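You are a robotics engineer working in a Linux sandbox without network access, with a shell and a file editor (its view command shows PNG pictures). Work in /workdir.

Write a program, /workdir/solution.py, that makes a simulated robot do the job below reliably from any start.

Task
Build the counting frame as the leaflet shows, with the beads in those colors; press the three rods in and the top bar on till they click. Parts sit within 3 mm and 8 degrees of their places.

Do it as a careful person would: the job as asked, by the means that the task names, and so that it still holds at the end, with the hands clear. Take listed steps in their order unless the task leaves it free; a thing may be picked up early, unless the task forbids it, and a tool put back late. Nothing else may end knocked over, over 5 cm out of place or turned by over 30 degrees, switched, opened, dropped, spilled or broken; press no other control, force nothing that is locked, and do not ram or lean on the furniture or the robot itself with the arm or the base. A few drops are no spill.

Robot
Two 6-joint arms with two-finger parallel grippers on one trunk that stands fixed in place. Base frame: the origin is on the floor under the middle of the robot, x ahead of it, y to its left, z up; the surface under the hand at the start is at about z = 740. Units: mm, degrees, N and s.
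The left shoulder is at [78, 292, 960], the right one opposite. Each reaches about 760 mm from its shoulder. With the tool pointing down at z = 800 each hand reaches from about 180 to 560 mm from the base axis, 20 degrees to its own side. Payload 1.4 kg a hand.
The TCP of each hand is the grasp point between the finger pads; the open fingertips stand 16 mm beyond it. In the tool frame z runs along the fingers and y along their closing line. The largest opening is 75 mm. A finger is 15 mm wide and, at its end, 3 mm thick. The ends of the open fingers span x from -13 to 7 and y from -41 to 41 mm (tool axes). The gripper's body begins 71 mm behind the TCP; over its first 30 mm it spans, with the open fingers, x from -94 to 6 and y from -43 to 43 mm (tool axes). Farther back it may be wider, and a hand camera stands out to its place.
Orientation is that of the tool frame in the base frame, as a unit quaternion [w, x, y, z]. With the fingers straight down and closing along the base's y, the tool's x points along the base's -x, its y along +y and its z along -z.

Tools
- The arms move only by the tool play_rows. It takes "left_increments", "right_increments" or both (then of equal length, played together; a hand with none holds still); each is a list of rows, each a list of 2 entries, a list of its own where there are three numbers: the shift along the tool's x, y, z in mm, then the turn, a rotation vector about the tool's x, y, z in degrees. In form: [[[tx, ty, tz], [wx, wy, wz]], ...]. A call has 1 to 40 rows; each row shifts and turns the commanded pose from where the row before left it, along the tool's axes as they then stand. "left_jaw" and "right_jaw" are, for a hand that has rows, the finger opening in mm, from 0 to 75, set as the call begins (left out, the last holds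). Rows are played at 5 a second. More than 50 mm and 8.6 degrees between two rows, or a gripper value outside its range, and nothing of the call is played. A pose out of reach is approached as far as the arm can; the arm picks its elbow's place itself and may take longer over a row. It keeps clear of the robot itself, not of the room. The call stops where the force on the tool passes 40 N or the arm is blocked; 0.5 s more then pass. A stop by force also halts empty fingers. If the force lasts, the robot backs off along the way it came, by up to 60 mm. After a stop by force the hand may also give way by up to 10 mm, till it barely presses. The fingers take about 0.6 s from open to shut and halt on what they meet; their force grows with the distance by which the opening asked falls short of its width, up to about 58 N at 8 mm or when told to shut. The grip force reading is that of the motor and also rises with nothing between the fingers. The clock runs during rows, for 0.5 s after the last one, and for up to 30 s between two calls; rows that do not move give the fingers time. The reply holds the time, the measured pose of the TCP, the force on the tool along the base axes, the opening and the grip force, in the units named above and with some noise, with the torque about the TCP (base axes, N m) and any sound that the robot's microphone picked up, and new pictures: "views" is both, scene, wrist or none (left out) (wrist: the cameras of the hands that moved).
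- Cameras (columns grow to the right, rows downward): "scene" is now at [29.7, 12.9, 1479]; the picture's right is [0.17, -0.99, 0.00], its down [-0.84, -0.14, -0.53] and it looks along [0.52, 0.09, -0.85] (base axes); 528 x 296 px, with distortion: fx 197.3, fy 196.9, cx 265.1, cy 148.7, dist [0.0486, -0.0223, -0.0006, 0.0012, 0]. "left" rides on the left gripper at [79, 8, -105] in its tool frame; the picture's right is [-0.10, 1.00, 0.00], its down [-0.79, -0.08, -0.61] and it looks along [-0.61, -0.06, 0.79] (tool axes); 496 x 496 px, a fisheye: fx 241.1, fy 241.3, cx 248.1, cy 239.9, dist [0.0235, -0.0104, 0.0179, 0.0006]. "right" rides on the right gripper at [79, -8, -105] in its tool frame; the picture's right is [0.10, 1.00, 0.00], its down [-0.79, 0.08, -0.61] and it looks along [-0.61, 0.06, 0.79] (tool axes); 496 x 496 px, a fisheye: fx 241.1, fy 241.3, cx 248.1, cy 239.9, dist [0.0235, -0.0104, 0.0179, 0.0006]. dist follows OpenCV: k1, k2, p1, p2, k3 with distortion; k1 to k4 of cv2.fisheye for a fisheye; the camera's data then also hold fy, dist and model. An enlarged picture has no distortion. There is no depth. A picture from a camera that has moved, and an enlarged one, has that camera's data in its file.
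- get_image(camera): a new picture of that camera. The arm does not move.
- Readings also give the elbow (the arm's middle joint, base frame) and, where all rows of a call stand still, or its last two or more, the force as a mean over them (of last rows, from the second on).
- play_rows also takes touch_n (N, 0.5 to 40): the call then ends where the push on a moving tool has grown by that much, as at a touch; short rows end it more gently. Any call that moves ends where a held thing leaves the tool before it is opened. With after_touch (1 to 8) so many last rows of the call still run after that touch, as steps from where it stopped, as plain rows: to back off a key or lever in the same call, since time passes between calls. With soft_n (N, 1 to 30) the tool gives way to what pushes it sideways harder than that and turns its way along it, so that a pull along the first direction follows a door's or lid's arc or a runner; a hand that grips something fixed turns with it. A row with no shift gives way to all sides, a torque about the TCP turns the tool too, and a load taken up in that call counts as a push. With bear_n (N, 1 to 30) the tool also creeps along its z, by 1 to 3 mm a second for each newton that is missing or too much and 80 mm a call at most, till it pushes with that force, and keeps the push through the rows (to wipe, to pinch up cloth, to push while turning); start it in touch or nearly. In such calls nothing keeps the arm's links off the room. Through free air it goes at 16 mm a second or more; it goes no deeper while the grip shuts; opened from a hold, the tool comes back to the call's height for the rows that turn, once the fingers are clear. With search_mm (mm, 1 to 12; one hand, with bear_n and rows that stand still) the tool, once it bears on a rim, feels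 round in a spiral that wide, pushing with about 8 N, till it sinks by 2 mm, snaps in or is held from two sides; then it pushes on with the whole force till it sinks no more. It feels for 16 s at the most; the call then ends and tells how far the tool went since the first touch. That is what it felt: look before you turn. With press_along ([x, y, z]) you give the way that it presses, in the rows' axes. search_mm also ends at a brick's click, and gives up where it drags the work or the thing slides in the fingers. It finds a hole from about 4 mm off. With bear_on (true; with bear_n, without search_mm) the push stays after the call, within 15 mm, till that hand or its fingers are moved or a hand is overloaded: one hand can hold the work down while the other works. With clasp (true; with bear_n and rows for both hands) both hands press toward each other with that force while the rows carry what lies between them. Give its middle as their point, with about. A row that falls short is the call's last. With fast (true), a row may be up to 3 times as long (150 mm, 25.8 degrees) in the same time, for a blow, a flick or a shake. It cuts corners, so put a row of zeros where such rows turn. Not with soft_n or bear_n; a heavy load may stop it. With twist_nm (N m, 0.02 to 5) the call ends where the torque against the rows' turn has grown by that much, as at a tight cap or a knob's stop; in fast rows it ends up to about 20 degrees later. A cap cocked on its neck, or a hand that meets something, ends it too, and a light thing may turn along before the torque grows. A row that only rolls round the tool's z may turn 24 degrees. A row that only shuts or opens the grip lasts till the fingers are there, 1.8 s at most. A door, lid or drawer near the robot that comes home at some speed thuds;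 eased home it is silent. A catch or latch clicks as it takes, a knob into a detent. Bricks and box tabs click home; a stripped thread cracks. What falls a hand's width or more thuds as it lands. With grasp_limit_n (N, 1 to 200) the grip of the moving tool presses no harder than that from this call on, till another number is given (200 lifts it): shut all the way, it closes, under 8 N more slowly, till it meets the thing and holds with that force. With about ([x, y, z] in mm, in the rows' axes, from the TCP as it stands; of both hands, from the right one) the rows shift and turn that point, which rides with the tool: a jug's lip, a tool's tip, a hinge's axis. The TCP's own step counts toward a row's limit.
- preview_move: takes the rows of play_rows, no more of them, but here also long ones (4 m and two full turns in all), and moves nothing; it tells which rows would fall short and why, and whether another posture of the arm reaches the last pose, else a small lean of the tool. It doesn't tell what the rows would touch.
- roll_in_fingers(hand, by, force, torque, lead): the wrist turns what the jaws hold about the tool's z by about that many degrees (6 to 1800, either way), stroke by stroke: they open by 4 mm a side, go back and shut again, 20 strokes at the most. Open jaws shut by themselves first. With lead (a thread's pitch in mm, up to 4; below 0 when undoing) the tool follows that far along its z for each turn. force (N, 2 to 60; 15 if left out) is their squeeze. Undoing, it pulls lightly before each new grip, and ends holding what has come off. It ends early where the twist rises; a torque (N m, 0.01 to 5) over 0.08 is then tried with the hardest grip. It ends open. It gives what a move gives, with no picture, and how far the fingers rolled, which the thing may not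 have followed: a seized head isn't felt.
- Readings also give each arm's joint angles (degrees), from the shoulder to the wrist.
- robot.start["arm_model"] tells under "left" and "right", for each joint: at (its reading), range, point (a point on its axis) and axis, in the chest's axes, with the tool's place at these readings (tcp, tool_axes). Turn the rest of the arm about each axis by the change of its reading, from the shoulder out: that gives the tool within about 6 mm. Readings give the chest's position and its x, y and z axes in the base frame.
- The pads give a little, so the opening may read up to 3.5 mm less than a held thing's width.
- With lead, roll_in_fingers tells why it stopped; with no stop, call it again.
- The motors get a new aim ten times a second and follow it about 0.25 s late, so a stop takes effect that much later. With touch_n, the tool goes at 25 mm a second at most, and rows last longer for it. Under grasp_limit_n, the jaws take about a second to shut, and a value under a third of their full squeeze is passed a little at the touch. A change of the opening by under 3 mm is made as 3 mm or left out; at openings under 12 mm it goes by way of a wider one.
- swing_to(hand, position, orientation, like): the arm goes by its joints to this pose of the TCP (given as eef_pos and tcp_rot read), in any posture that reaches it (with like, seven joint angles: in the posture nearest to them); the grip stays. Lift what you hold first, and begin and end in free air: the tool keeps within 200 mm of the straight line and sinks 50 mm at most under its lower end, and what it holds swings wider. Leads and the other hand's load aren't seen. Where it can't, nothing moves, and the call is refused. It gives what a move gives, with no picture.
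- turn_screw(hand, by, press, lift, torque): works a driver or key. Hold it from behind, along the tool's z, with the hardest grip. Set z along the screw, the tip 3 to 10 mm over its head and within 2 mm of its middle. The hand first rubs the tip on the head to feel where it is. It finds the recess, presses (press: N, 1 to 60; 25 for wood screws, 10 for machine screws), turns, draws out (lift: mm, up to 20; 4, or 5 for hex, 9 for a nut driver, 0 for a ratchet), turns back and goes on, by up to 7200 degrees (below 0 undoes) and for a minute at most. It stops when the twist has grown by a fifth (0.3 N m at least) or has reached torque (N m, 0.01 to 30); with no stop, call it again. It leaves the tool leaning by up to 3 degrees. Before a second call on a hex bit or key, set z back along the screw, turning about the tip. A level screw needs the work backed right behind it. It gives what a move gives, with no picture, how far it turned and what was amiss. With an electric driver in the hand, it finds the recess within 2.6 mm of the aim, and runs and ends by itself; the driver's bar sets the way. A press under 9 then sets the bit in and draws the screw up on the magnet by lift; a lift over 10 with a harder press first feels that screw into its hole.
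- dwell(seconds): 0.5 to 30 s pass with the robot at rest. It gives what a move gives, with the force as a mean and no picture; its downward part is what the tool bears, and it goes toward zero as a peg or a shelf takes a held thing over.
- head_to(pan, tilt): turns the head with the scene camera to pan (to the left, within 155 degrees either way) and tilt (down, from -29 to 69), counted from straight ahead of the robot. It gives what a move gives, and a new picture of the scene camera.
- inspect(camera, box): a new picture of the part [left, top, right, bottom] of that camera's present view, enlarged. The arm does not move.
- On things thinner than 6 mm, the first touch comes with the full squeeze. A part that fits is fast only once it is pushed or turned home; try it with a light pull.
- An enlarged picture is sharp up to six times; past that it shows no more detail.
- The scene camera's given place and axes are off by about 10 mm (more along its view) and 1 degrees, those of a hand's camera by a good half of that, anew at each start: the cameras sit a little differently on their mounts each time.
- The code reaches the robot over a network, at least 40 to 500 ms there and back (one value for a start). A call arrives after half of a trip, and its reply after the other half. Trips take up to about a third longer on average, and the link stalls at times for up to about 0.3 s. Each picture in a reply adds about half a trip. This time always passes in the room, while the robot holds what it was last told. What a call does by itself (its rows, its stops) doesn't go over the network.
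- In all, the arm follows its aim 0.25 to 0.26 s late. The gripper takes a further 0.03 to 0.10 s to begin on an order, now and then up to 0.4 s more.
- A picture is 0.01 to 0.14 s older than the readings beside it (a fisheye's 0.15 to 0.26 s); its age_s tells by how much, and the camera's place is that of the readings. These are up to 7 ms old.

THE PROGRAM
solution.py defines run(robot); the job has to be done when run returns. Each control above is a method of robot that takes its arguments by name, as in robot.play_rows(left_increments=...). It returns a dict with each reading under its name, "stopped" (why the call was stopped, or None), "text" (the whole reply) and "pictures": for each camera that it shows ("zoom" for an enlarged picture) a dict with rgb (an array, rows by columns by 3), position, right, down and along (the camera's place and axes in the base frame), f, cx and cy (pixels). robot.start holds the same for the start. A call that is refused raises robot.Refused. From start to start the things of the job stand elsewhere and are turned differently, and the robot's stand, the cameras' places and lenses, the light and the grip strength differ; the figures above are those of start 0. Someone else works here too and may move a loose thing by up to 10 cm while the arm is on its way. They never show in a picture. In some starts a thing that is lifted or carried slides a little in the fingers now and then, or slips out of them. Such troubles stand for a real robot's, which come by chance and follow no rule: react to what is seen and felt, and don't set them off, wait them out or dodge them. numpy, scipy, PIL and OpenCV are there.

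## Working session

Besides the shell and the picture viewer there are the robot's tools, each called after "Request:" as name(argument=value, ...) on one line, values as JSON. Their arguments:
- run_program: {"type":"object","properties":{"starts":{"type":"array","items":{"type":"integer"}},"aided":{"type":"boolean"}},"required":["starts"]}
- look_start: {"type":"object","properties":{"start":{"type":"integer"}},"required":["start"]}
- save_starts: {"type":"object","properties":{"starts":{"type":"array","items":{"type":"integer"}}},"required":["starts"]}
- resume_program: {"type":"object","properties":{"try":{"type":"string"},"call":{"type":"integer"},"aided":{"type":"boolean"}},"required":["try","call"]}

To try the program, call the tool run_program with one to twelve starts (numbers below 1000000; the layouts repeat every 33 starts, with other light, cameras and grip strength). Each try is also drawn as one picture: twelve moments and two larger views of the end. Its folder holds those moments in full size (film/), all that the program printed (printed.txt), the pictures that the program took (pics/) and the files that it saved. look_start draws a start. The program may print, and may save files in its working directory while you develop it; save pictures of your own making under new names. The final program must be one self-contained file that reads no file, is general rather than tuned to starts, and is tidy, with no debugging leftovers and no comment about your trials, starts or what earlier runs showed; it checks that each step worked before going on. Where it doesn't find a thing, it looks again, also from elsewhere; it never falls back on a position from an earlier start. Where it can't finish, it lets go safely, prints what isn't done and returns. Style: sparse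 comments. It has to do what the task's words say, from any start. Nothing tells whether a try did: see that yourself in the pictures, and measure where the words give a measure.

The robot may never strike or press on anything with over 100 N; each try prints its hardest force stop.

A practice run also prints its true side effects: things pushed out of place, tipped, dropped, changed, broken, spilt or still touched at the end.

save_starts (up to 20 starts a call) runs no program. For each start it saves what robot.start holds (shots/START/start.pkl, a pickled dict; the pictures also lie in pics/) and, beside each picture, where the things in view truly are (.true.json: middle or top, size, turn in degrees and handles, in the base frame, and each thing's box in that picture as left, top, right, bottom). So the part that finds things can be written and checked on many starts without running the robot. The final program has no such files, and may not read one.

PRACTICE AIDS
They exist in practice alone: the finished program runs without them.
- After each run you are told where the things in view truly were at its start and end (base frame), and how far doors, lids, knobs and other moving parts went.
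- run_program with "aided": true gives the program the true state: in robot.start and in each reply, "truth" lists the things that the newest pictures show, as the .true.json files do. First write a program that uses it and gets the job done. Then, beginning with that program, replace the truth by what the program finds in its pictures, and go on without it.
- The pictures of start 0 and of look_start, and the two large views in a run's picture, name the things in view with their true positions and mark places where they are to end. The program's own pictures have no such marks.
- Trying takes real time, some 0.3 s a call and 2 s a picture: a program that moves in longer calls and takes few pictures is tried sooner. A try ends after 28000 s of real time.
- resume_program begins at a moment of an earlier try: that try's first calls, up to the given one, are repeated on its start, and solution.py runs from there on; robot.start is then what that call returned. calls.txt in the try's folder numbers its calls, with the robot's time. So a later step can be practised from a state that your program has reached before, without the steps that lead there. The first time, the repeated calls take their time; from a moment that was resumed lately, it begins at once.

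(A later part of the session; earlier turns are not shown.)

```bash
cd /workdir && cat src/g_plan.py
```

```text
# ---------------------------------------------------------------- keeping clear

SLAB_FRONT, SLAB_HEIGHTS = 172.0, (775.0, 875.0)


class Body:
    """A hand and its load, each solid with the room that it is to keep."""

    def __init__(self, arm, gap, load=None, grip=None):
        solids, margins = list(hand_solids(arm.name, round(gap))), [1.5, 2.5, 4] * 2 + [6] * 5
        floors = [0, 2, 4] * 2 + [5] * 5
        if load is not None:
            solids += [Solid(carry(grip, s.points)) for s in load.model.solids]
        extra = [5] * (len(solids) - len(margins))
        self.normals = np.vstack([s.normals for s in solids])
        self.offsets = np.concatenate([s.offsets - m for s, m in zip(solids, margins + extra)])
        self.starts = np.cumsum([0] + [len(s.offsets) for s in solids[:-1]])
        self.points = np.vstack([s.points for s in solids])
        self.floors = np.concatenate([np.full(len(s.points), f) for s, f in zip(solids, floors + extra)])

    def room(self, T, balls, tips=0.0):
        """The least room to spare with the tool at T; the fingertips are given so much more."""
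        corners = carry(T, self.points)
        room = min(40.0, (corners[:, 2] - TABLE - np.where(self.floors, self.floors, -tips)).min())
        x, y, z = corners.T
        room = min(room, np.max([x - SLAB_FRONT, SLAB_HEIGHTS[0] - z, z - SLAB_HEIGHTS[1]], 0).min(),
                   norm([x - 60, np.abs(y) - 300, z - 960], axis=0).min() - 80)
        near = balls[((balls[:, :3] > corners.min(0) - 30) & (balls[:, :3] < corners.max(0) + 30)).all(1)]
        if len(near):
            out = (near[:, :3] - T[:3, 3]) @ (T[:3, :3] @ self.normals.T) + self.offsets
            room = min(room, (np.maximum.reduceat(out, self.starts, 1).min(1) - near[:, 3]).min())
        return room


def forearm_room(hand, q, balls):
    """The room left by the forearm, the wrist's link and the wrist's outer motor."""
    _, elbow, wrist, hub = chain(hand, q)[1]
    out = spin(2, -SIDE[hand] * q[0]) @ spin(1, q[1:4].sum() - 180)[:, 0]
    limbs = ((elbow, wrist, 58), (wrist, hub, 50), (hub, hub + 85 * out, 48))
    near = balls[balls[:, 2] > min(b[2] for _, b, _ in limbs) - 100, :3]
    room = 40.0
    for a, b, r in limbs if len(near) else ():
        s = np.clip((near - a) @ (b - a) / norm(b - a) ** 2, 0, 1)
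        room = min(room, norm(near - a - s[:, None] * (b - a), axis=1).min() - r - 6)
    return room


def within_reach(arm, T):
    for _ in range(25):
        q, spare = arm.joints(T)
        if spare > 2:
            return T
        T = shifted(T, (6 if q[2] < 100 else -6) * unit((60, 300 * SIDE[arm.name], T[2, 3]) - T[:3, 3]))
    return None


def sweep(hand, stops, pace):
    """Joint angles through these stops, so many mm apart at the tool."""
    path = []
    for a, b in zip(stops, stops[1:]):
        poses = [chain(hand, a + (b - a) * s)[0] for s in (0, 0.25, 0.5, 0.75, 1)]
        steps = np.array([step_of(inv(A) @ B) for A, B in zip(poses, poses[1:])])
        n = int(4 * max(norm(steps[:, :3], axis=1).max() / pace,
                        norm(steps[:, 3:], axis=1).max() / min(7.5, pace / 3))) + 1
        path += [a + (b - a) * (i + 1) / n for i in range(n)]
    return path


def route(arm, goal, body, balls):
    """Stops (joint angles) of a low, clear way to the goal, and the room along it."""
    start, name = arm.pose, arm.name
    ends = np.array([start[:3, 3], goal[:3, 3]])
    rooms = np.array([body.room(T, balls) for T in (start, goal)])

    def ways():
        yield []
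        for top in TABLE + np.array([70, 110, 150, 190, 230, 270, 330]):
            lifts = [raised(T, top - T[2, 3]) for T in (start, goal) if T[2, 3] < top]
            yield from ([T] for T in lifts)
            yield from [lifts] * (len(lifts) == 2)
            for back in (50, 120):
                yield [shifted(raised(T, max(0, top - T[2, 3])), -back * unit(T[:3, 2] * (1, 1, 0)))
                       for T in (start, goal)]
        rng = np.random.default_rng(0)
        for _ in range(60):
            yield [shifted(T, rng.uniform((-110, -90, 0), (40, 90, 200))) for T in (start, goal)]

    best = (-np.inf, None)
    for vias in ways():
        vias = [within_reach(arm, T) for T in vias]
        if any(T is None for T in vias):
            continue
        stops, least = [solve(name, T)[0] for T in [start] + vias + [goal]], np.inf
        for q in sweep(name, stops, 14):
            T = chain(name, q)[0]
            wanted = min(14, (rooms + 0.2 * norm(ends - T[:3, 3], axis=1)).min() - 1.5)
            least = min(least, min(body.room(T, balls), forearm_room(name, q, balls)) - wanted)
            if least < best[0]:
                break
        if least > best[0]:
            best = (least, stops)
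        if least >= 0:
            break
    return best[1], best[0]


# ---------------------------------------------------------------- ways to take and put

WIDTH = {"bead": 34.0, "beam": 28.0, "bar": 28.0, "rod": 12.0, "foot": 20.0}
OPEN = {"bead": 48.0, "beam": 42.0, "bar": 42.0, "rod": 30.0, "foot": 40.0}
TILTS = (0, 10, 20, 28, 35, 40, 44, 48, 51)
ROD_TOP = ROD_FOOT + ROD
ROD_END = np.array([0, 0, -ROD / 2])
LEAN = 15.0
MAKESHIFT = 20.0  # the cost of a grip that only serves to lay a part nearer


def tool_at(point, yaw, tilt, pad):
    R = tool_turn(yaw, tilt)
    return frame(point - R @ pad, R)


def table_grasp(point, yaw, tilt):
    """The tool's pose with the fingertips on both sides of a part's middle, just over what it lies on."""
    s, c = np.sin(np.radians(tilt)), np.cos(np.radians(tilt))
    x, corner = 6 * s - 1, 7.8 if tilt > 0 else -4.1
    return tool_at(point, yaw, tilt, (x, 0, 16 - (min(point[2] - TABLE, 8.5) - 2.5 - (corner - x) * s) / c))


def cost_at(arm, body, balls, poses, tips=0.0):
    """What it costs an arm to be at these poses, in reach, posture and room."""
    costs = []
    for T in poses:
        q, spare = arm.joints(T, 2)
        if spare < 0:
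            return np.inf
        costs.append(3 * np.exp(-spare / 8) + ((q[4] - 90) / 70) ** 2 + (q[5] / 130) ** 2
                     + max(0, q[2] - 140) / 10)
    room = forearm_room(arm.name, q, balls)
    for T in poses:
        room = min(room, body.room(T, balls, tips))
        if room < 0:
            return np.inf
    return max(costs) + 4 * np.exp(-room / 2.5)


class Hold:
    """A way to take a thing: the tool's pose in the thing's frame, and where it comes from."""

    def __init__(self, arm, thing, T, away, key, cost):
        self.arm, self.thing, self.away, self.key, self.cost = arm, thing, away, key, cost
        self.G = inv(thing.pose) @ T

    def tool(self, share=0.0):
        return shifted(self.thing.pose @ self.G, share * self.away)


def grasps(thing, finely):
    """Tool poses round a thing, each with its way in, what is alike for putting, and a cost."""
    T = thing.pose
    if thing.shape == "bead" and lean_of(T) > 14:
        for side, tilt in itertools.product((0, 180, 12, 192, -12, 168), (-35, -25, -15) + TILTS):
            tool = table_grasp(T[:3, 3], heading_of(T[:3, 2]) + side, tilt)
            yield tool, 48 * UP, (side, tilt), 1 + abs(wrap(side, 180)) / 12
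    elif thing.shape == "bead" and finely:
        for yaw, tilt, back in itertools.product(range(-90, 91, 3), range(30, 55, 2), (0, 14)):
            ahead = spin(2, yaw)[:, 0]
            tool = shifted(table_grasp(T[:3, 3], yaw, tilt), (finely - 1) * (UP / 2 - 3 * ahead))
            yield tool, 28 * UP - back * ahead, tilt, 1 + MAKESHIFT * (finely > 1)
    elif thing.shape == "bead":
        for yaw, tilt in itertools.product(range(-135, 136, 10), (-15,) + TILTS):
            yield table_grasp(T[:3, 3], yaw, tilt), 42 * UP, tilt, ((tilt - 20) / 35) ** 2
    elif thing.kind == "foot":
        for x, yaw, tilt, z in itertools.product((-POST_X, POST_X), range(-90, 91, 10), (45, 55, 62), (55, 70, 85)):
            tool = tool_at(carry(T, (x, 0, z)), yaw, tilt, (0, 0, 7))
            yield tool, 25 * UP - 60 * spin(2, yaw)[:, 0], x, (z - 55) / 15
    elif thing.kind != "rod":
        for side, tilt, off in itertools.product((0, 180), (-15,) + TILTS[:-1], (0, 21, -21, 61)):
            yaw = yaw_of(T) + side
            tool = table_grasp(T[:3, 3] - off * spin(2, yaw)[:, 0], yaw, tilt)
            blinding = off < 0 and tilt >= 40
            yield tool, 45 * UP, (tilt, off), ((tilt - 10) / 40) ** 2 + abs(off) / 25 + MAKESHIFT * blinding
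    elif lean_of(T) < 20:
        for yaw, tilt, z in itertools.product(range(-100, 101, 10), (35, 45, 55), (80, 92, 104)):
            tool = tool_at(carry(T, (0, 0, z - RACK_FLOOR - ROD / 2)), yaw, tilt, (-3, 0, 4))
            yield tool, 25 * UP - 60 * spin(2, yaw)[:, 0], (tilt, z), ((tilt - 45) / 20) ** 2 + (z - 80) / 20
    else:
        for side, tilt, off in itertools.product((0, 180), (-35, -28, -15) + TILTS, (-12, 5, 18)):
            yaw = heading_of(T[:3, 2]) + side
            yield table_grasp(carry(T, (0, 0, off)), yaw, tilt), 42 * UP, (side, tilt, off), abs(off - 5) / 30


def holds(arms, thing, balls, finely=0):
    found = []
    for arm in arms:
        body = Body(arm, OPEN[thing.shape])
        for T, away, key, cost in grasps(thing, finely):
            path = [T, shifted(T, 0.4 * away), shifted(T, away)] + [raised(T, 35)] * (thing.kind == "rod")
            found.append(Hold(arm, thing, T, away, key, cost + cost_at(arm, body, balls, path[::-1], 12)))
    found = sorted((h for h in found if h.cost < np.inf), key=lambda h: h.cost)
    return found if found or finely > 3 or thing.shape != "bead" else holds(arms, thing, balls, finely + 1)


def entry(thing, seat):
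    """How far over its seat a part first meets the frame."""
    top = {"rod": PLATE, "bead": ROD_TOP}.get(thing.shape, POST_TOP)
    return top + half_height(thing.kind) - seat[2, 3]


def leaning(T, lean):
    """A rod at T with its top leant by so many degrees, as a level vector, about its lower end."""
    end = carry(T, ROD_END)
    return frame(end, turn(np.cross(UP, lean))) @ shifted(T, -end)


def backed(T):
    return shifted(T, -45 * unit(T[:3, 2] * (1, 1, 0)))


def rod_leans(arm, T, balls):
    """Leans for a rod at T that are clear of the frame, best across the plane of the arm."""
    heading = -SIDE[arm.name] * arm.joints(frame(T[:3, 3], DOWN))[0][0]
    for off, side in itertools.product((0, 15, -15, 30, -30), (90, -90)):
        lean = LEAN * spin(2, heading + side + off)[:, 0]
        rod = np.vstack([carry(leaning(T, lean * s), MODELS["rod"].balls[4:, :3]) for s in (0.6, 0.85, 1.1)])
        if (norm(rod[:, None] - balls[:, :3], axis=2) - balls[:, 3]).min() > 8:
            yield lean, abs(off) / 25


def best_put(arm, thing, G, seat, foot, balls):
    """The cost, the part's turn, and its height at release (for a rod, its lean) at a seat."""
    body, top, best = Body(arm, WIDTH[thing.shape] + 6), entry(thing, seat), (np.inf, -1, 0)
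    leans = list(rod_leans(arm, raised(foot @ seat, top), balls)) if thing.kind == "rod" else []
    most = {"bead": top - 20, "beam": 20}.get(thing.shape, 0)
    for yaw in range(0, 360, 180 if thing.shape in ("beam", "bar") else 10):
        T = foot @ seat @ flat(0, 0, 0, yaw)
        poses = [raised(T, z) @ G for z in (top + 14, (top + most) / 2, most)]
        if thing.kind == "rod":
            poses.append(backed(T @ G))
        cost = cost_at(arm, body, balls, poses)
        if cost >= best[0]:
            continue
        for lean, extra in leans:
            leant = [leaning(raised(T, z), lean * s) @ G for z, s in ((top + 10, 1), (top, 1), (top, 0.5))]
            best = min(best, (max(cost, cost_at(arm, body, balls, leant)) + extra, yaw, tuple(lean)))
        for z in [] if thing.kind == "rod" else list(np.arange(most, 1, -8)) + [0]:
            cost = max(cost, cost_at(arm, body, balls, [raised(T, z) @ G]))
            if cost >= best[0]:
                break
            fall = max(0, z - 40) / 25 + max(0, z - 72) / 5 if thing.shape == "bead" else z / 10
            best = min(best, (cost + fall, yaw, z))
    return best


def best_lay(arm, thing, G, spot, balls):
    """The cost of laying a part at this spot of the table, and its pose there, aslant if need be."""
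    body, best = Body(arm, OPEN[thing.shape]), (np.inf, spot)
    slants = {"bead": (0, 180, 25, -25, 205, 155), "rod": (0, 12, -12, 22, -22)}.get(thing.shape, (0,))
    for slant, yaw in itertools.product(slants, range(0, 360, 15 if thing.shape == "bead" else 180)):
        cost = abs(wrap(slant, 180)) / 12
        if cost < best[0]:
            T = resting(thing.kind, spot @ flat(0, 0, 0, yaw) @ frame(R=turn(slant * G[:3, 1])))
            cost += cost_at(arm, body, balls, [raised(T, z) @ G for z in (40, 15, 2)], 12)
            best = (cost, T) if cost < best[0] else best
    return best


def plan(arms, things, seat, foot, balls_without, puts):
    """The best hold by which one of these things can be brought straight to a seat."""
    best = (np.inf, None)
    for thing in things:
        balls = balls_without(thing)
        for hold in holds(arms, thing, balls):
            if hold.cost >= min(best[0], MAKESHIFT):
                break
            key = (hold.arm, hold.key, thing.shape == "bead" or thing)
            if key not in puts:
                puts[key] = best_put(hold.arm, thing, hold.G, seat, foot, balls)[0]
            if hold.cost + puts[key] < best[0]:
                best = (hold.cost + puts[key], hold)
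    return best


# ---------------------------------------------------------------- ways to pull things nearer

GYRATION = 85.0


def dragged(T, point, by):
    """The poses that a thing at T goes through as this point of it is pulled over the table."""
    n = int(norm(by) / 12) + 1
    for _ in range(n):
        lever = np.cross(UP, T[:3, :3] @ point) / GYRATION
        move = np.linalg.solve(np.eye(3) + np.outer(lever, lever), by / n)
        T = frame(T[:3, 3] + move, spin(2, np.degrees(lever @ move / GYRATION)) @ T[:3, :3])
        yield T


def room_on_table(thing, poses, balls):
    """The least level room between a thing at these poses and what else lies there."""
    low = balls[balls[:, 2] < TABLE + 40]
    P = np.vstack([thing.model.balls_at(T) for T in poses])
    P = P[P[:, 2] < TABLE + 40]
    far, i = cKDTree(low[:, :2]).query(P[:, :2])
    return (far - low[i, 3] - P[:, 3]).min()


def hooks(thing, yaw, tilt):
    """Points of a part, in a hole or past its far edge, where a fingertip can catch it."""
    if thing.shape == "bead" and lean_of(thing.pose) > 14:
        return [tuple((20 * spin(2, yaw)[:, 0] + 6 * UP) @ thing.pose[:3, :3])]
    if thing.kind == "bar":
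        across = spin(2, yaw)[:, 0] @ thing.pose[:3, 1]
        y = 17 * np.sign(across) + 11.5 * np.tan(np.radians(tilt)) * across
        return [(x, y, -3) for x in (-65, 0, 65) if abs(across) > 0.8]
    return [(x, 0, half_height(thing.kind) - 7) for x in ((-POST_X, 0, POST_X) if thing.kind == "beam" else (0,))]


def hook_holds(arms, thing, balls):
    """For each point that a fingertip can catch, the ways to do so and their headings."""
    found = {}
    for arm in arms:
        shut = Body(arm, 0)
        for yaw, tilt, roll in itertools.product(range(-90, 91, 6), range(30, 59, 4), (0, -35, 35, -70, 70)):
            R = tool_turn(yaw, tilt) @ spin(2, roll)
            for point in hooks(thing, yaw, tilt):
                T = frame(carry(thing.pose, point) - R @ (7.8, -2.8 * np.sign(roll), 16), R)
                cost = cost_at(arm, shut, balls, [raised(T, 25), T], 12) + abs(roll) / 70
                if cost < np.inf:
                    found.setdefault(round(point[0] / 50), []).append(Hold(arm, thing, T, 25 * UP, (yaw, point), cost))
    return [sorted(options, key=lambda hold: hold.cost) for options in found.values()]


def best_rake(arms, thing, balls, ground):
    """A hold for the shut fingertips, a pull and the part's pose after it, to where it can be taken."""
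    found, stand_in, shut = [], Thing(thing.kind, Belief()), {arm: Body(arm, 0) for arm in arms}
    near = min(8, room_on_table(thing, [thing.pose], balls) - 2)
    lengths, aside = ((30, 60), 25) if thing.kind == "bar" else ((20, 40, 60, 85, 115, 150), 80)
    for options, length, way in itertools.product(hook_holds(arms, thing, balls), lengths, range(-105, 106, 15)):
        by = -length * spin(2, way)[:, 0]
        poses = list(dragged(thing.pose, options[0].key[1], by))
        if room_on_table(thing, poses, balls) < near or norm(ground - poses[-1][:2, 3], axis=1).min() > 15:
            continue
        for hold in [hold for hold in options if abs(hold.key[0] - way) < aside][:25]:
            path = [shifted(hold.tool(), s * by) for s in (0.25, 0.5, 0.75, 1)]
            cost = max(hold.cost, cost_at(hold.arm, shut[hold.arm], balls, path, 12))
            if cost < np.inf:
                gain = by @ unit((60, 300 * SIDE[hold.arm.name], TABLE) - thing.pose[:3, 3])
                found.append((cost + abs(hold.key[0] - way) / 60 - gain / 30, hold, by, poses[-1]))
                break
    best = (np.inf, None)
    for cost, hold, by, T in sorted(found, key=lambda rake: rake[0])[:30]:
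        stand_in.put(T)
        then = min([h.cost for h in holds(arms, stand_in, balls)] + [12])
        if cost + then < best[0]:
            best = (cost + then, (hold, by, T))
        if then < 2.5:
            break
    return best[1]


def bar_reach(arms, foot):
    """The reach to spare where the long parts are held over the posts."""
    return max(arm.joints(tool_at(carry(foot, (0, 0, POST_TOP + 22)), yaw_of(foot) + side, tilt, (3, 0, 12)))[1]
               for arm in arms for side in (0, 180) for tilt in (10, 28, 40, 48))


def best_haul(arms, foot, balls):
    """A hold on a post, a pull and the foot's pose after it, that bring the frame within reach."""
    options = holds(arms, foot, np.vstack([balls, foot.model.balls_at(foot.pose)]))
    best = (np.inf, None)
    for hold in {(h.arm, h.key): h for h in options[::-1]}.values():
        for length, way in itertools.product((20, 32, 45), range(120, 241, 20)):
            by = length * spin(2, way)[:, 0]
            poses = list(dragged(foot.pose, (hold.key, 0, 0), by))
            path = [shifted(hold.tool(s), by) for s in (0, 1)]
            cost = (hold.cost + cost_at(hold.arm, Body(hold.arm, OPEN["foot"]), balls, path) + length / 30
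                    - min(bar_reach(arms, poses[-1]), 30) / 3 + max(0, 5 - room_on_table(foot, poses, balls)) / 3)
            if cost < best[0]:
                best = (cost, (hold, by, poses[-1]))
    return best[1]
```

```bash
cd /workdir && sed -n 1,330p src/h_job.py
```

```text
# ---------------------------------------------------------------- the job

STEPS = ([("rod", c, 0) for c in range(3)]
         + [(colour, c, level) for c, colour in enumerate(COLUMNS) for level in range(4)]
         + [("beam", 1, 0)] + [("yellow", c, 0) for c in range(3)] + [("bar", 1, 0)])
PARKED = {name: frame((210, 470 * s, 1000), tool_turn(20 * s, 0)) for name, s in SIDE.items()}
SIGHTINGS = (((330, 170, 960), -15, 0), ((360, 20, 940), -70, 15),
             ((330, 280, 880), 0, -10), ((430, 240, 900), -20, 35))
IN_HAND = np.array([2, 0.3, 2, 0.7, 3, 0.7])
SLID, SWUNG = (6, 1, 6, 0, 10, 0), (20, 0, 25, 0, 30, 0)
SWEEP = ((0, 2.5), (0.6, 2.5), (1.2, 2.5), (1.8, 2.5), (2.3, 2.2), (2.7, 1.6), (3.1, 1), (3.5, 0.4))
PRESSES = ((6, 0), (10, 0), (14, 0), (14, 3), (18, 0), (18, 4), (22, 0), (22, 5), (26, 0), (26, 5))
NUDGES = (1, 2, 2.5, 2, 3, 2, 3, 4)
TRIES = 9


class Job(World):
    def __init__(self, robot):
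        super().__init__(robot)
        self.fitted, self.busy, self.pics = {}, None, []

    # ------------------------------------------------------------ moving and looking

    def park(self, arm):
        if norm(arm.miss(PARKED[arm.name])) > 25:
            self.travel(arm, PARKED[arm.name], alone=False)

    def park_both(self):
        for arm in self.arms:
            self.park(arm)

    def travel(self, arm, goal, gap=None, alone=True):
        for other in self.arms:
            if alone and other is not arm:
                self.park(other)
        body = Body(arm, max(arm.gap, gap or 0), arm.held, arm.held and arm.held.own)
        stops, room = route(arm, goal, body, self.balls())
        if room < 0: note(f"room{room:.0f}") #dbg
        if room < -12:
            raise Trouble("there is no clear way")
        qs = [arm.joints(chain(arm.name, q)[0])[0] for q in sweep(arm.name, stops, 30)]
        qs.insert(-1, 0.25 * qs[max(len(qs) - 2, 0)] + 0.75 * qs[-1])
        arm.go(qs, gap, free=True)

    def settle(self, arm, T, within, about=(0, 0, 0)):
        for _ in range(3):
            if norm(arm.miss(T, about) * (1, 1, 0.5)) > within:
                arm.line(T, 6)
        if norm(arm.miss(T, about)[:2]) > max(2.5, within): note("m", arm.miss(T, about)) #dbg
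        if norm(arm.miss(T, about)) > 9:
            raise Trouble("something is in the hand's way")

    def make_out(self, arm, thing, spread, restarts=20):
        """Whether the last pictures show a thing where it was, or shifted by about this spread."""
        least = 0.44 if thing is self.foot else 0.5
        if thing is arm.held:
            least = 0.33 if thing.shape == "bead" else 0.4
        fit = self.sight(arm, self.pics, thing, least)
        if not fit:
            note("retry", thing.kind, f"p{self.robot.n}") #dbg
            thing.loosen(spread)
            self.belief.forget(arm.index[REST], 2.5 * WOBBLE, 0.7)
            fit = self.sight(arm, self.pics, thing, least + restarts / 1000, restarts)
        if fit and fit.share < least + 0.12: note(f"{thing.kind[:2]}{fit.share * 100:.0f}") #dbg
        return bool(fit)

    def check_load(self, arm):
        self.pics = [self.photo(arm)]
        self.make_out(arm, arm.held, SWUNG if arm.held.kind == "rod" else SLID, 150)

    def look(self, arm, *things, others=0, closely=None):
        """Takes pictures, which have to show these things; returns how far off they were."""
        pic = self.photo(arm)
        self.pics = [pic]
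        if closely is not None:
            corner = np.clip(pic.project(closely) - 80, 0, pic.size - 160)
            self.pics.append(self.photo(arm, np.r_[corner, corner + 160]))
        before = [inv(arm.pose) @ t.pose for t in things]
        for thing in [t for t in self.in_view(pic) if t not in things][:others]:
            self.sight(arm, [pic], thing)
        for thing in things:
            if not self.make_out(arm, thing, SLID if thing is arm.held else SET_DOWN):
                raise Trouble(f"the {thing.kind} part is not where it was")
        off = max(norm((inv(arm.pose) @ t.pose - T)[:3, 3]) for t, T in zip(things, before))
        if off > 3: note(f"d{off:.0f}") #dbg
        return off

    def survey(self):
        self.park_both()
        whole, pics = self.scene_pictures()
        for thing in self.placed():
            if not self.sight(self.head, pics, thing, 0.55) and not self.hidden(self.head, whole, thing):
                note("lost", thing.kind, thing.pose[:2, 3].round()) #dbg
                thing.lose()
        self.hints = []
        self.find(self.head, pics)
        self.map_clutter(whole)
        if self.lost(): note("missing", [t.kind for t in self.lost()]) #dbg

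    def lookout(self, point):
        """An arm and a pose from which its camera looks freely at this point of the table."""
        balls, best = self.balls(), (np.inf, None, None)
        tall = balls[(balls[:, 2] > TABLE + 16) & (norm(balls[:, :3] - point, axis=1) > 25)]
        for arm in self.arms:
            body = Body(arm, 75, arm.held, arm.held and arm.held.own)
            for yaw, tilt, away, up in itertools.product(range(-60, 61, 20), (0, 20, 40), (0, 50, 110), (130, 200)):
                T = frame(point + spin(2, yaw) @ (-away, 0, up), tool_turn(yaw, tilt))
                eye = (T @ arm.nominal)[:3, 3]
                ray = unit(eye - point)
                if not -25 < np.degrees(np.arccos(ray[2])) - tilt < 25:
                    continue
                free = np.min(norm(np.cross(tall[:, :3] - point, ray), axis=1) - tall[:, 3], initial=25)
                cost = norm(eye - point) / 100 - free / 6 + 5 * bool(arm.held)
                if cost < best[0]:
                    best = min(best, (cost + cost_at(arm, body, balls, [T]), arm, T), key=lambda view: view[0])
        return best[1:]

    def search(self, found):
        """Looks with the hands' cameras at likely places, then all over, till enough is found."""
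        places = [p for _, kind, p in sorted(self.hints, key=lambda hint: -hint[0]) if self.lost(kind)][:6]
        places += [t.last for t in self.lost() if t.last is not None]
        places += [(x, y, 0) for x in (640, 480, 320) for y in (-80, 100, -260, 280)]
        missing = len(self.lost())
        for x, y, _ in places:
            if found():
                break
            arm, T = self.lookout(np.array([x, y, TABLE + 8]))
            note("search", round(x), round(y)) #dbg
            if arm:
                self.travel(arm, T, None if arm.held else 75)
                pic = self.photo(arm)
                for thing in self.in_view(pic)[:4]:
                    self.sight(arm, [pic], thing)
                self.find(arm, [pic])
        if len(self.lost()) < missing:
            self.park_both()
            self.map_clutter(self.photo(self.head))

    def calibrate(self, arm):
        s = SIDE[arm.name]
        for i, (place, yaw, tilt) in enumerate(SIGHTINGS):
            self.travel(arm, frame(np.multiply(place, (1, s, 1)), tool_turn(yaw * s, tilt)), 75 if i < 2 else 36)
            pic = self.photo(arm)
            self.sight_fingers(arm, [pic])
            if i < 2:
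                self.get_bearings(arm, pic)
            seen = [self.sight(arm, [pic], t) for t in self.in_view(self.placed_picture(arm, pic), 360)[:9]]
            if sum(map(bool, seen)) < 0.6 * len(seen): note(f"{sum(map(bool, seen))}/{len(seen)}") #dbg

    def recover(self):
        """Backs out of tight places, sees what the hands still hold, and looks at it all anew."""
        for arm in self.arms:
            arm.wait()
            if arm.held and not arm.grips(arm.held):
                note("DROPPED") #dbg
                arm.held.lose()
                arm.held = None
            if arm.way_out:
                (T, gap), arm.way_out = arm.way_out, None
                if not arm.held:
                    arm.wait(jaw=gap)
                arm.line(T)
            if arm.held:
                self.check_load(arm)
        self.survey()

    # ------------------------------------------------------------ taking and laying down

    def approach(self, hold, gap):
        """Brings the fingers to a thing, by sight."""
        arm, thing = hold.arm, hold.thing.holder or hold.thing
        if hold.cost > 5: note(f"{arm.name[0].upper()}{hold.key}c{hold.cost:.0f}".replace(" ", "")) #dbg
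        self.travel(arm, hold.tool(1), gap)
        arm.way_out = (hold.tool(1), gap)
        for _ in range(3):
            try:
                off = self.look(arm, thing, others=2)
            except Trouble:
                self.doubt(thing)
                self.find(arm, self.pics)
                raise
            arm.line(hold.tool(0.7), 8)
            if off < 2.5:
                break
        self.settle(arm, hold.tool(0.7), 5)
        arm.line(hold.tool(), 8)
        self.settle(arm, hold.tool(), 1.8)

    def grip(self, hold):
        hold.arm.wait(4, jaw=0)
        if not hold.arm.grips(hold.thing):
            hold.thing.lose()
            raise Trouble(f"the fingers missed the {hold.thing.kind} part")

    def take(self, hold):
        arm, thing = hold.arm, hold.thing
        self.approach(hold, OPEN[thing.shape])
        before = arm.pose
        self.grip(hold)
        own = inv(arm.pose) @ thing.pose
        y, z = np.array([0, 1, 0]), unit(own[:3, 2] * (1, 0, 1))
        thing.put(frame(own[:3, 3] * (1, 0, 1), np.c_[np.cross(y, z), y, z]), IN_HAND, arm)
        thing.loosen(np.multiply((0.5, 0, 0.5, 0, 0, 0), norm(arm.miss(before) @ before[:3, :3] * (1, 0, 1))))
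        arm.held, arm.tries = thing, 0
        arm.way_out = (raised(arm.pose, 42) if thing.kind == "rod" else shifted(arm.pose, hold.away), OPEN[thing.shape])
        self.back_out(arm)

    def back_out(self, arm):
        arm.line(arm.way_out[0], 10)
        arm.way_out = None

    def spots(self, arm, thing):
        """Poses where a thing could lie on the table clear of all else, the handiest first."""
        balls = self.balls(thing)
        others, ground = cKDTree(balls[balls[:, 2] < TABLE + 60, :2]), cKDTree(self.ground)
        found = []
        for x, y in self.ground[::7]:
            for yaw in (0,) if thing.shape == "bead" else range(0, 360 if thing.kind == "rod" else 180, 30):
                T = lying(thing.kind, x, y, yaw)
                P = carry(T, thing.model.balls[:, :3])[:, :2]
                room = others.query(P)[0].min()
                if room > 24 and ground.query(P)[0].max() < 8:
                    reach = np.hypot(x - 60, y - 300 * SIDE[arm.name])
                    found.append((abs(reach - 460) / 100 + abs(y) / 400 + 30 / min(room, 60), T))
        return [T for _, T in sorted(found, key=lambda pair: pair[0])]

    def lay_for(self, arm, thing, G, seat=None):
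        """A pose to lay a thing in with this grip, from where it can be brought to the seat."""
        balls, puts, tried = self.balls(thing), {}, []
        stand_in = Thing(thing.kind, Belief())
        for spot in self.spots(arm, thing):
            if any(norm((spot - T)[:3, 3]) < 30 and np.allclose(spot[:3, :3], T[:3, :3]) for T in tried):
                continue
            cost, T = best_lay(arm, thing, G, spot, balls)
            if cost < 5:
                stand_in.put(spot)
                if seat is None or plan(self.arms, [stand_in], seat, self.foot.pose, lambda _: balls, puts)[1]:
                    return T
                tried.append(spot)
                if len(tried) > 12:
                    break
        return None

    def lay_down(self, arm, T):
        thing = arm.held
        note("lay", T[:2, 3].round()) #dbg
        self.travel(arm, raised(T, 40) @ inv(thing.own))
        arm.way_out = (arm.pose, OPEN[thing.shape])
        self.check_load(arm)
        for other in self.in_view(self.pics[0])[:4]:
            self.sight(arm, self.pics, other)
        arm.line(raised(T, 10) @ inv(thing.own), 10)
        arm.line(raised(T, -1) @ inv(thing.own), 4)
        arm.wait(jaw=OPEN[thing.shape])
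        thing.put(lying(thing.kind, *thing.pose[:2, 3], heading_of(T[:3, 2 * (thing.kind == "rod")])), SET_DOWN)
        arm.held = None
        self.back_out(arm)

    def relay(self, things, seat):
        """Moves one of these things to where it is handier, if it can."""
        for thing in things:
            options = holds(self.arms, thing, self.balls(thing))
            for hold in list({(h.arm, h.key): h for h in options[::-1]}.values())[::-1][:6]:
                T = self.lay_for(hold.arm, thing, hold.G, seat)
                if T is not None:
                    self.take(hold)
                    self.lay_down(hold.arm, best_lay(hold.arm, thing, inv(thing.own), T, self.balls())[1])
                    return True
        return False

    def rake(self, things):
        """Pulls one of these things nearer with the shut fingertips, if it can."""
        for thing in things:
            choice = thing.kind != "rod" and best_rake(self.arms, thing, self.balls(thing), self.ground)
            if choice:
                (hold, by, T), arm = choice, choice[0].arm
                note("rake", thing.kind, thing.pose[:2, 3].round(), by[:2].round()) #dbg
                self.approach(hold, 0)
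                arm.way_out = (shifted(hold.tool(1), by / 2), 0)
                pull = (shifted(hold.tool(), by), unit(by) - 3 * UP, int(norm(by) / 4))
                arm.press([(hold.tool(), -3 * UP, 4), pull], (7.8, 0, 16))
                arm.way_out = (raised(arm.pose, 35), 0)
                self.back_out(arm)
                thing.lose()
                thing.last = T[:3, 3]
                self.find(arm, [self.photo(arm)])
                self.survey()
                return True
        return False

    def haul(self):
        """Pulls the foot a little nearer by one of its posts."""
        choice = best_haul(self.arms, self.foot, self.balls(self.foot))
        if not choice:
            raise Trouble("the foot is out of reach")
        (hold, by, T), arm = choice, choice[0].arm
        note("haul", round(bar_reach(self.arms, self.foot.pose)), by[:2].round(), T[:2, 3].round(), round(yaw_of(T))) #dbg
        self.approach(hold, OPEN["foot"])
        self.grip(hold)
        way, goal = unit(by), shifted(arm.pose, by)
        arm.press([(arm.pose, 5 * way, 3), (goal, 6 * way, int(norm(by) / 4))])
        for force in (8, 10, 12, 14):
            if arm.miss(goal) @ way > 6:
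                arm.press([(goal, force * way, 3)])
        note(arm.miss(goal)) #dbg
        arm.press([(arm.pose, 0 * way, 4)])
        arm.way_out = (shifted(arm.pose, hold.away), OPEN["foot"])
        arm.wait(jaw=OPEN["foot"])
        self.back_out(arm)
        self.foot.put(T, (8, 8, 0.4, 0.3, 0.3, 4))
        self.survey()
        note(self.foot.pose[:2, 3].round(), round(yaw_of(self.foot.pose))) #dbg

    def is_awkward(self, thing):
        """Whether a part lies where the growing frame would put it out of reach."""
        built = joined([("foot", np.eye(4))] + [(step[0], seat_for(*step)) for step in STEPS[:-2]])
        later = [built.balls_at(self.foot.pose), self.balls(thing, self.foot, self.rack)]
        options = holds(self.arms, thing, np.vstack(later + [MODELS["rack"].balls_at(t.pose) for t in self.placed("rack")]))
        return not options or options[0].cost > 5

    def lay_out(self):
        """Moves the parts that would be hard to get at later."""
        self.empty_hands()
        self.find_foot()
        for thing in self.things:
            for _ in range(3):
                if thing.kind in ("foot", "rack", "rod") or thing.base is None or not self.is_awkward(thing):
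                    break
                note("behind", thing.kind, thing.pose[:2, 3].round()) #dbg
                if not (self.relay([thing], None) or self.rake([thing])):
```

```bash
cd /workdir && sed -n 330,610p src/h_job.py
```

```text
                if not (self.relay([thing], None) or self.rake([thing])):
                    break

    def find_foot(self):
        """Makes sure that the foot's place is known, and within reach."""
        for _ in range(6):
            self.search(lambda: self.foot.base is not None)
            if self.foot.base is None:
                raise Trouble("the foot can't be found")
            if bar_reach(self.arms, self.foot.pose) > (4 if self.fitted else 10):
                return
            self.empty_hands()
            self.haul()

    def fetch(self, kind, seat):
        """Returns an arm that holds such a part in a way that can bring it to the seat."""
        for arm in self.arms:
            if arm.held and (arm.held.kind != kind or arm.tries >= 2 or self.put_for(arm, seat)[0] == np.inf):
                self.put_away(arm)
            if arm.held:
                return arm

        def loose():
            return [t for t in self.things if t.kind == kind and t.base is not None
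                    and t not in self.fitted.values() and (t.holder or t).base is not None]

        for _ in range(6):
            self.search(loose)
            hold = plan(self.arms, loose(), seat, self.foot.pose, self.balls, {})[1]
            if hold:
                self.take(hold)
                return hold.arm
            if not (self.relay(loose(), seat) or self.rake(loose())):
                break
        if not loose():
            raise Trouble(f"a {kind} part can't be found")
        for thing in loose():
            self.doubt(thing)
        raise Trouble(f"no {kind} part is within reach")

    def put_away(self, arm):
        T = self.lay_for(arm, arm.held, inv(arm.held.own))
        if T is None:
            raise Trouble(f"there is no place to lay the {arm.held.kind} part down")
        self.lay_down(arm, T)

    # ------------------------------------------------------------ fitting

    def put_for(self, arm, seat):
        return best_put(arm, arm.held, inv(arm.held.own), seat, self.foot.pose, self.balls())

    def mount(self, arm, step):
        """Brings the held part to its seat on the frame and lets go of it."""
        thing, seat = arm.held, seat_for(*step)
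        cost, yaw, choice = self.put_for(arm, seat)
        arm.tries += 1
        if cost == np.inf:
            raise Trouble(f"the {thing.kind} part can't be brought to its place like this")
        top, gap = entry(thing, seat), WIDTH[thing.shape] + (16 if thing.kind == "rod" else 6)

        def aim(height, lean=0 * UP, aside=0):
            T = raised(self.foot.pose @ seat @ flat(0, 0, 0, yaw), height)
            return shifted(leaning(T, lean), aside) @ inv(thing.own)

        def height():
            point = ROD_END * (thing.kind == "rod")
            off = carry(thing.pose, point) - carry(self.foot.pose @ seat, point)
            return off[2] if norm(off[:2]) < 9 else top

        self.travel(arm, aim(top + 14))
        arm.way_out = (aim(top + 14), gap)
        (self.plug if thing.kind == "rod" else self.thread)(arm, aim, height, top, choice)
        arm.way_out = (backed(arm.pose) if thing.kind == "rod" else aim(top + 14), gap)
        arm.wait(jaw=gap)
        arm.held, self.fitted[step] = None, thing
        thing.put(seat, holder=self.foot)
        self.back_out(arm)

    def press_home(self, arm, clicks):
        """Presses the held part down ever harder, till more than so many clicks were heard."""
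        T, about = arm.pose, arm.held.own[:3, 3]
        for force, rocking in PRESSES:
            if arm.clicks > clicks or norm(arm.miss(T, about)) > 6 + 0.8 * force:
                break
            cone = circle(rocking, -force, n=6)[[*range(6), 0]] if rocking else []
            arm.press([(T, push, 2) for push in cone] + [(T, -force * UP, 4)], about)
            if arm.clicks > clicks: note(f"F{force}{'r' * bool(rocking)}") #dbg
        arm.press([(T, 0 * UP, 6)], about)
        return arm.clicks > clicks

    def lower(self, arm, aim, height, top, level):
        """Lowers the held part to a level, and nudges it off any ledge that it catches on."""
        about = arm.held.own[:3, 3]
        arm.line(aim(level), 4 if level >= top - 16 else 8)
        ledge = min(top, height() + (height() - level) / 3)
        for push in NUDGES:
            if height() < level + 7.5:
                break
            way = unit(arm.miss(aim(ledge), about) * (1, 1, 0))
            arm.press([(aim(ledge - 3), push * way - 2 * UP, 4)], about)
            note("n") #dbg
            if height() < ledge - 4:
                arm.line(aim(level), 4)
        if height() > level + 5:
            arm.line(aim(level - 2), 4)
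        if height() >= max(level + 5, (top - 15) * (arm.held.shape == "bead")): note(f"stuck{top - height():.0f}") #dbg
        return height() < max(level + 5, (top - 15) * (arm.held.shape == "bead"))

    def thread(self, arm, aim, height, top, release):
        """Lowers a bead or a bar over the tips and down to where it is let go."""
        thing, clicks = arm.held, arm.clicks
        for _ in range(4):
            for _ in range(3):
                off = self.look(arm, thing, self.foot, closely=raised(thing.pose, -15)[:3, 3])
                arm.line(aim(top + 7), 5)
                if off < 1.5:
                    break
            self.settle(arm, aim(top + 7), 1.0)
            levels = sorted({max(top - 16, release), release}, reverse=True)
            if (all(self.lower(arm, aim, height, top, level) for level in levels)
                    and (thing.kind != "bar" or self.press_home(arm, clicks))):
                return
            arm.line(aim(top + 14), 8)
            thing.loosen(IN_HAND)
        raise Trouble(f"the {thing.kind} part doesn't go on")

    def plug(self, arm, aim, height, top, lean):
        """Sets a rod's leaning end on the rim of its hole, slides it in, rights it and presses."""
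        rod, lean, clicks, touched = arm.held, np.array(lean), arm.clicks, None
        way, hole = unit(lean), carry(inv(self.foot.pose) @ aim(top) @ rod.own, ROD_END)

        def look(*things):
            return self.look(arm, *things, self.foot, closely=carry(rod.pose, ROD_END + 10 * UP))

        for dither in (0, 0, 1.5, -1.5, 3, -3):
            side = dither * np.cross(UP, way)
            start = side - 5 * way
            for _ in range(3):
                arm.line(aim(top + 10, lean, start), 6)
                if look(rod) < 2:
                    break
            if touched is not None:
                rod.pin(ROD_END, touched, hole + UP * lean_of(inv(touched) @ rod.own) / 10, [2], 3)
            end = carry(rod.own, ROD_END)
            arm.line(aim(top + 4, lean, start), 3)
            self.settle(arm, aim(top + 4, lean, start), 1.2, end)
            idle = arm.bearing()
            arm.press([(aim(top, lean, start), 0 * UP, 3), (aim(top - 1, lean, start), -1.5 * UP, 2)], end)
            for push, down in SWEEP:
                arm.press([(aim(top - 1, lean, side), push * way - down * UP, 3)], end)
                past = arm.miss(aim(top), end) @ way < -3 - push
                if past or push > 1.5 and arm.bearing() - idle < 3.3:
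                    break
            note(f"s{push}:{-arm.miss(aim(top), end) @ way:.0f}:{arm.reply[arm.name + '_force'][2] - idle:.0f}") #dbg
            if not past:
                arm.press([(aim(top - 3), 1.5 * way - 3 * UP, 8), (aim(top - 6), -3 * UP, 3)], end)
            if height() < top - 3 and not past:
                arm.press([(aim(2), -3 * UP, 4)], end)
                sunk = top - height() - GIVE * (arm.bearing() - idle)
                note(f"k{sunk:.0f}") #dbg
                if sunk > 4:
                    look()
                    rod.loosen((0, 0, 0, 0.3, 3, 0))
                    rod.pin(ROD_END + 4 * UP, inv(arm.pose) @ self.foot.pose, hole, [0, 1], 8)
                    arm.press([(aim(2), -3 * UP, 4)], end)
                    if height() < top - 5 and self.press_home(arm, clicks):
                        return
            note(f"miss{height():.0f}") #dbg
            look()
            touched = inv(arm.pose) @ self.foot.pose
            arm.line(raised(arm.pose, top + 12 - height()), 4)
            rod.loosen((0.5, 0, 1, 0.3, 2.5, 0))
        raise Trouble("a rod doesn't go into its hole")

    def side_view(self, point, tried):
        """An arm, a pose and a heading to see a point of the frame from one of its long sides."""
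        balls, best = self.balls(), (np.inf, None, None, None)
        for arm in self.arms:
            body = Body(arm, max(arm.gap, 30), arm.held, arm.held and arm.held.own)
            for side, off, away, up in itertools.product((90, -90), range(-60, 61, 10), (60, 90), (35, 60, 100)):
                yaw = yaw_of(self.foot.pose) + side + off
                cost = ((abs(off) + away + up) / 20 + 6 * (arm is not self.busy)
                        + 10 * sum(abs(wrap(yaw - other)) < 25 for other in tried))
                if cost < best[0]:
                    T = frame(point + spin(2, yaw) @ (-away, 0, up), tool_turn(yaw, 46))
                    best = min(best, (cost + cost_at(arm, body, balls, [T]), arm, T, yaw), key=lambda view: view[0])
        return best[1:]

    def is_seated(self, step):
        """Looks at a seat, from several places if need be."""
        kind, seat, tried = step[0], seat_for(*step), []
        for _ in range(3):
            point = raised(self.foot.pose @ seat, half_height(kind))[:3, 3]
            arm, T, yaw = self.side_view(point, tried)
            if not arm:
                raise Trouble("the frame can't be seen from its side")
            self.travel(arm, T, None if arm.held else max(arm.gap, 30))
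            self.look(arm, self.foot, closely=point if kind in BEADS else None)
            if self.shows_seated(arm, self.pics, kind, seat):
                return True
            tried.append(yaw)
        return False

    # ------------------------------------------------------------ the whole

    def begin(self):
        for arm in self.arms:
            arm.line(PARKED[arm.name], 30)
        self.robot.head_to(pan=-6, tilt=60)
        self.survey()
        for arm in self.arms:
            self.calibrate(arm)
        self.search(lambda: not self.lost())

    def adopt(self, step):
        """Sees whether a part that slipped over its seat went there; what must click is taken anew."""
        seat = seat_for(*step)
        for thing in self.lost(step[0]):
            if (thing.last is not None and norm(thing.last[:2] - (self.foot.pose @ seat)[:2, 3]) < 20
                    and self.is_seated(step)):
                note("adopted") #dbg
                if thing.kind in ("rod", "bar"):
                    thing.put(self.foot.pose @ raised(seat, 2), (1, 1, 2, 1, 1, 1))
                else:
                    self.fitted[step] = thing
                    thing.put(seat, holder=self.foot)
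                return

    def do(self, step):
        self.find_foot()
        if step not in self.fitted:
            self.adopt(step)
        if step not in self.fitted:
            self.busy = self.fetch(step[0], seat_for(*step))
            self.mount(self.busy, step)
        if not self.is_seated(step):
            self.fitted.pop(step).lose()
            raise Trouble(f"the {step[0]} part is not in its place")

    def persist(self, action, *arguments):
        """Does something, again and again after trouble; returns the last trouble if it fails."""
        trouble = None
        for _ in range(TRIES):
            try:
                if trouble:
                    self.recover()
                action(*arguments)
                return None
            except (Trouble, self.robot.Refused) as error:
                note(f"\n  !! #{len(self.robot.log)} p{self.robot.n} {error} !!") #dbg
                trouble = error
        return trouble

    def empty_hands(self):
        for arm in self.arms:
            if arm.held:
                self.put_away(arm)

    def withdraw(self):
        self.empty_hands()
        self.park_both()

    def build(self):
        trouble = self.persist(self.begin) or self.persist(self.lay_out)
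        for step in STEPS:
            note(f"|{STEPS.index(step)}") #dbg
            trouble = trouble or self.persist(self.do, step)
            if trouble:
                print(f"Not finished, as {trouble}. Still to be fitted:",
                      ", ".join(s[0] for s in STEPS[STEPS.index(step):]))
                break
        else:
            print("The counting frame is built.")
        self.persist(self.withdraw)


def run(robot):
    Job(robot).build()
```

```bash
cd /workdir && cat ed.py shares.py && cat dev.py && ls runs | tail -30
```

```text
def sub(f,*pairs):
    f={'a':'a_geom','c':'c_vision','d':'d_models','e':'e_arm','f':'f_world','g':'g_plan','h':'h_job'}.get(f,f);f=f if '.' in f else f'/workdir/src/{f}.py'
    s=open(f).read()
    for a,b in pairs:
        if isinstance(a,tuple): i=s.index(a[0]);j=s.index(a[1],i);s=s[:i]+b+s[j:]
        else:
            assert s.count(a)==1,(s.count(a),a);s=s.replace(a,b)
    open(f,'w').write(s)
# shares.py TAG KINDS run... : first-sight shares of each look with the current src -> tmp/sh_TAG_run.pkl
exec(open('off.py').read())
def note(*a): pass
tag,kinds=sys.argv[1],sys.argv[2].split(',')
Fit0=Fit
fits=[]
class Fit(Fit0):
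    def __init__(s,*a,**k):
        Fit0.__init__(s,*a,**k);fits.append((a[1],s))
for run in sys.argv[3:]:
    out={}
    P=Pics('runs/'+run,0)
    greys={}
    if 1:
        for cam in HANDS: greys[cam]=grey_of(np.vstack([data(f)['rgb'] for f in P.files if f.endswith(cam+'.png')][:1]))
    for f in sorted(glob.glob(f'runs/{run}/st/p*_look.pkl')):
        n=int(f.split('/')[-1][1:4])
        job,(args,kw)=state('runs/'+run,n);arm=args[0]
        if kinds!=['all'] and not any(t.kind in kinds for t in args[1:]): continue
        if greys: arm.grey=greys[arm.name]
        fits.clear();kw['others']=0
        job.make_out=lambda arm,thing,spread:job.sight(arm,job.pics,thing,0.3) or True
        job.look(*args,**kw)
        for t in args[1:]:
            fit=[s for m,s in fits if m is t.model][0]
            out[n,t.kind+('*' if t is arm.held else '+' if arm.held else '')]=(fit.share,fit.count,inv(arm.pose)@t.pose)
    pickle.dump(out,open(f'tmp/sh_{tag}_{run}.pkl','wb'))
    by={}
    for (n,k),v in out.items(): by.setdefault(k,[]).append((v[0],n))
    print(run[4:],' '.join(f'{k}:{100*min(v)[0]:.0f}@{min(v)[1]+1}/{100*np.median([x[0] for x in v]):.0f}' for k,v in sorted(by.items())),flush=True)


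import pickle,time,traceback
np.set_printoptions(precision=0,suppress=True,linewidth=200)
def note(*a): print(*a,end=' ')
def extra(r): return [l for l in r['text'].split('\n') if l and not l.startswith(('left','right','chest','head','t:','stop','heard: snap'))] or ''
class Log:
    def __init__(s,robot): s.r=robot;s.n=0;s.start=robot.start;s.Refused=robot.Refused;s.log=[('start',{},{k:v for k,v in robot.start.items() if k!='pictures'})]
    def __getattr__(s,n):
        def f(**k):
            r=getattr(s.r,n)(**k);s.log.append((n,k,{a:b for a,b in r.items() if a!='pictures'}))
            s.n+=n in('get_image','inspect')
            if n=='play_rows' and extra(r): note('<'+' '.join(extra(r)).replace('heard: ','')+'>')
            return r
        return f
run0=run
def wrapped(robot): return robot
def run(robot):
    L=Log(wrapped(robot));t=time.time()
    try: run0(L)
    finally: pickle.dump(L.log,open('log.pkl','wb'))
030_start44
030_start48
030_start49
030_start54
030_start59
030_start60
031_start104
031_start111
031_start119
031_start120
031_start122
031_start123
031_start124
031_start127
031_start128
031_start129
031_start130
031_start37
032_start100
032_start101
032_start102
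032_start105
032_start106
032_start108
032_start109
032_start112
032_start113
032_start116
032_start117
032_start99
```

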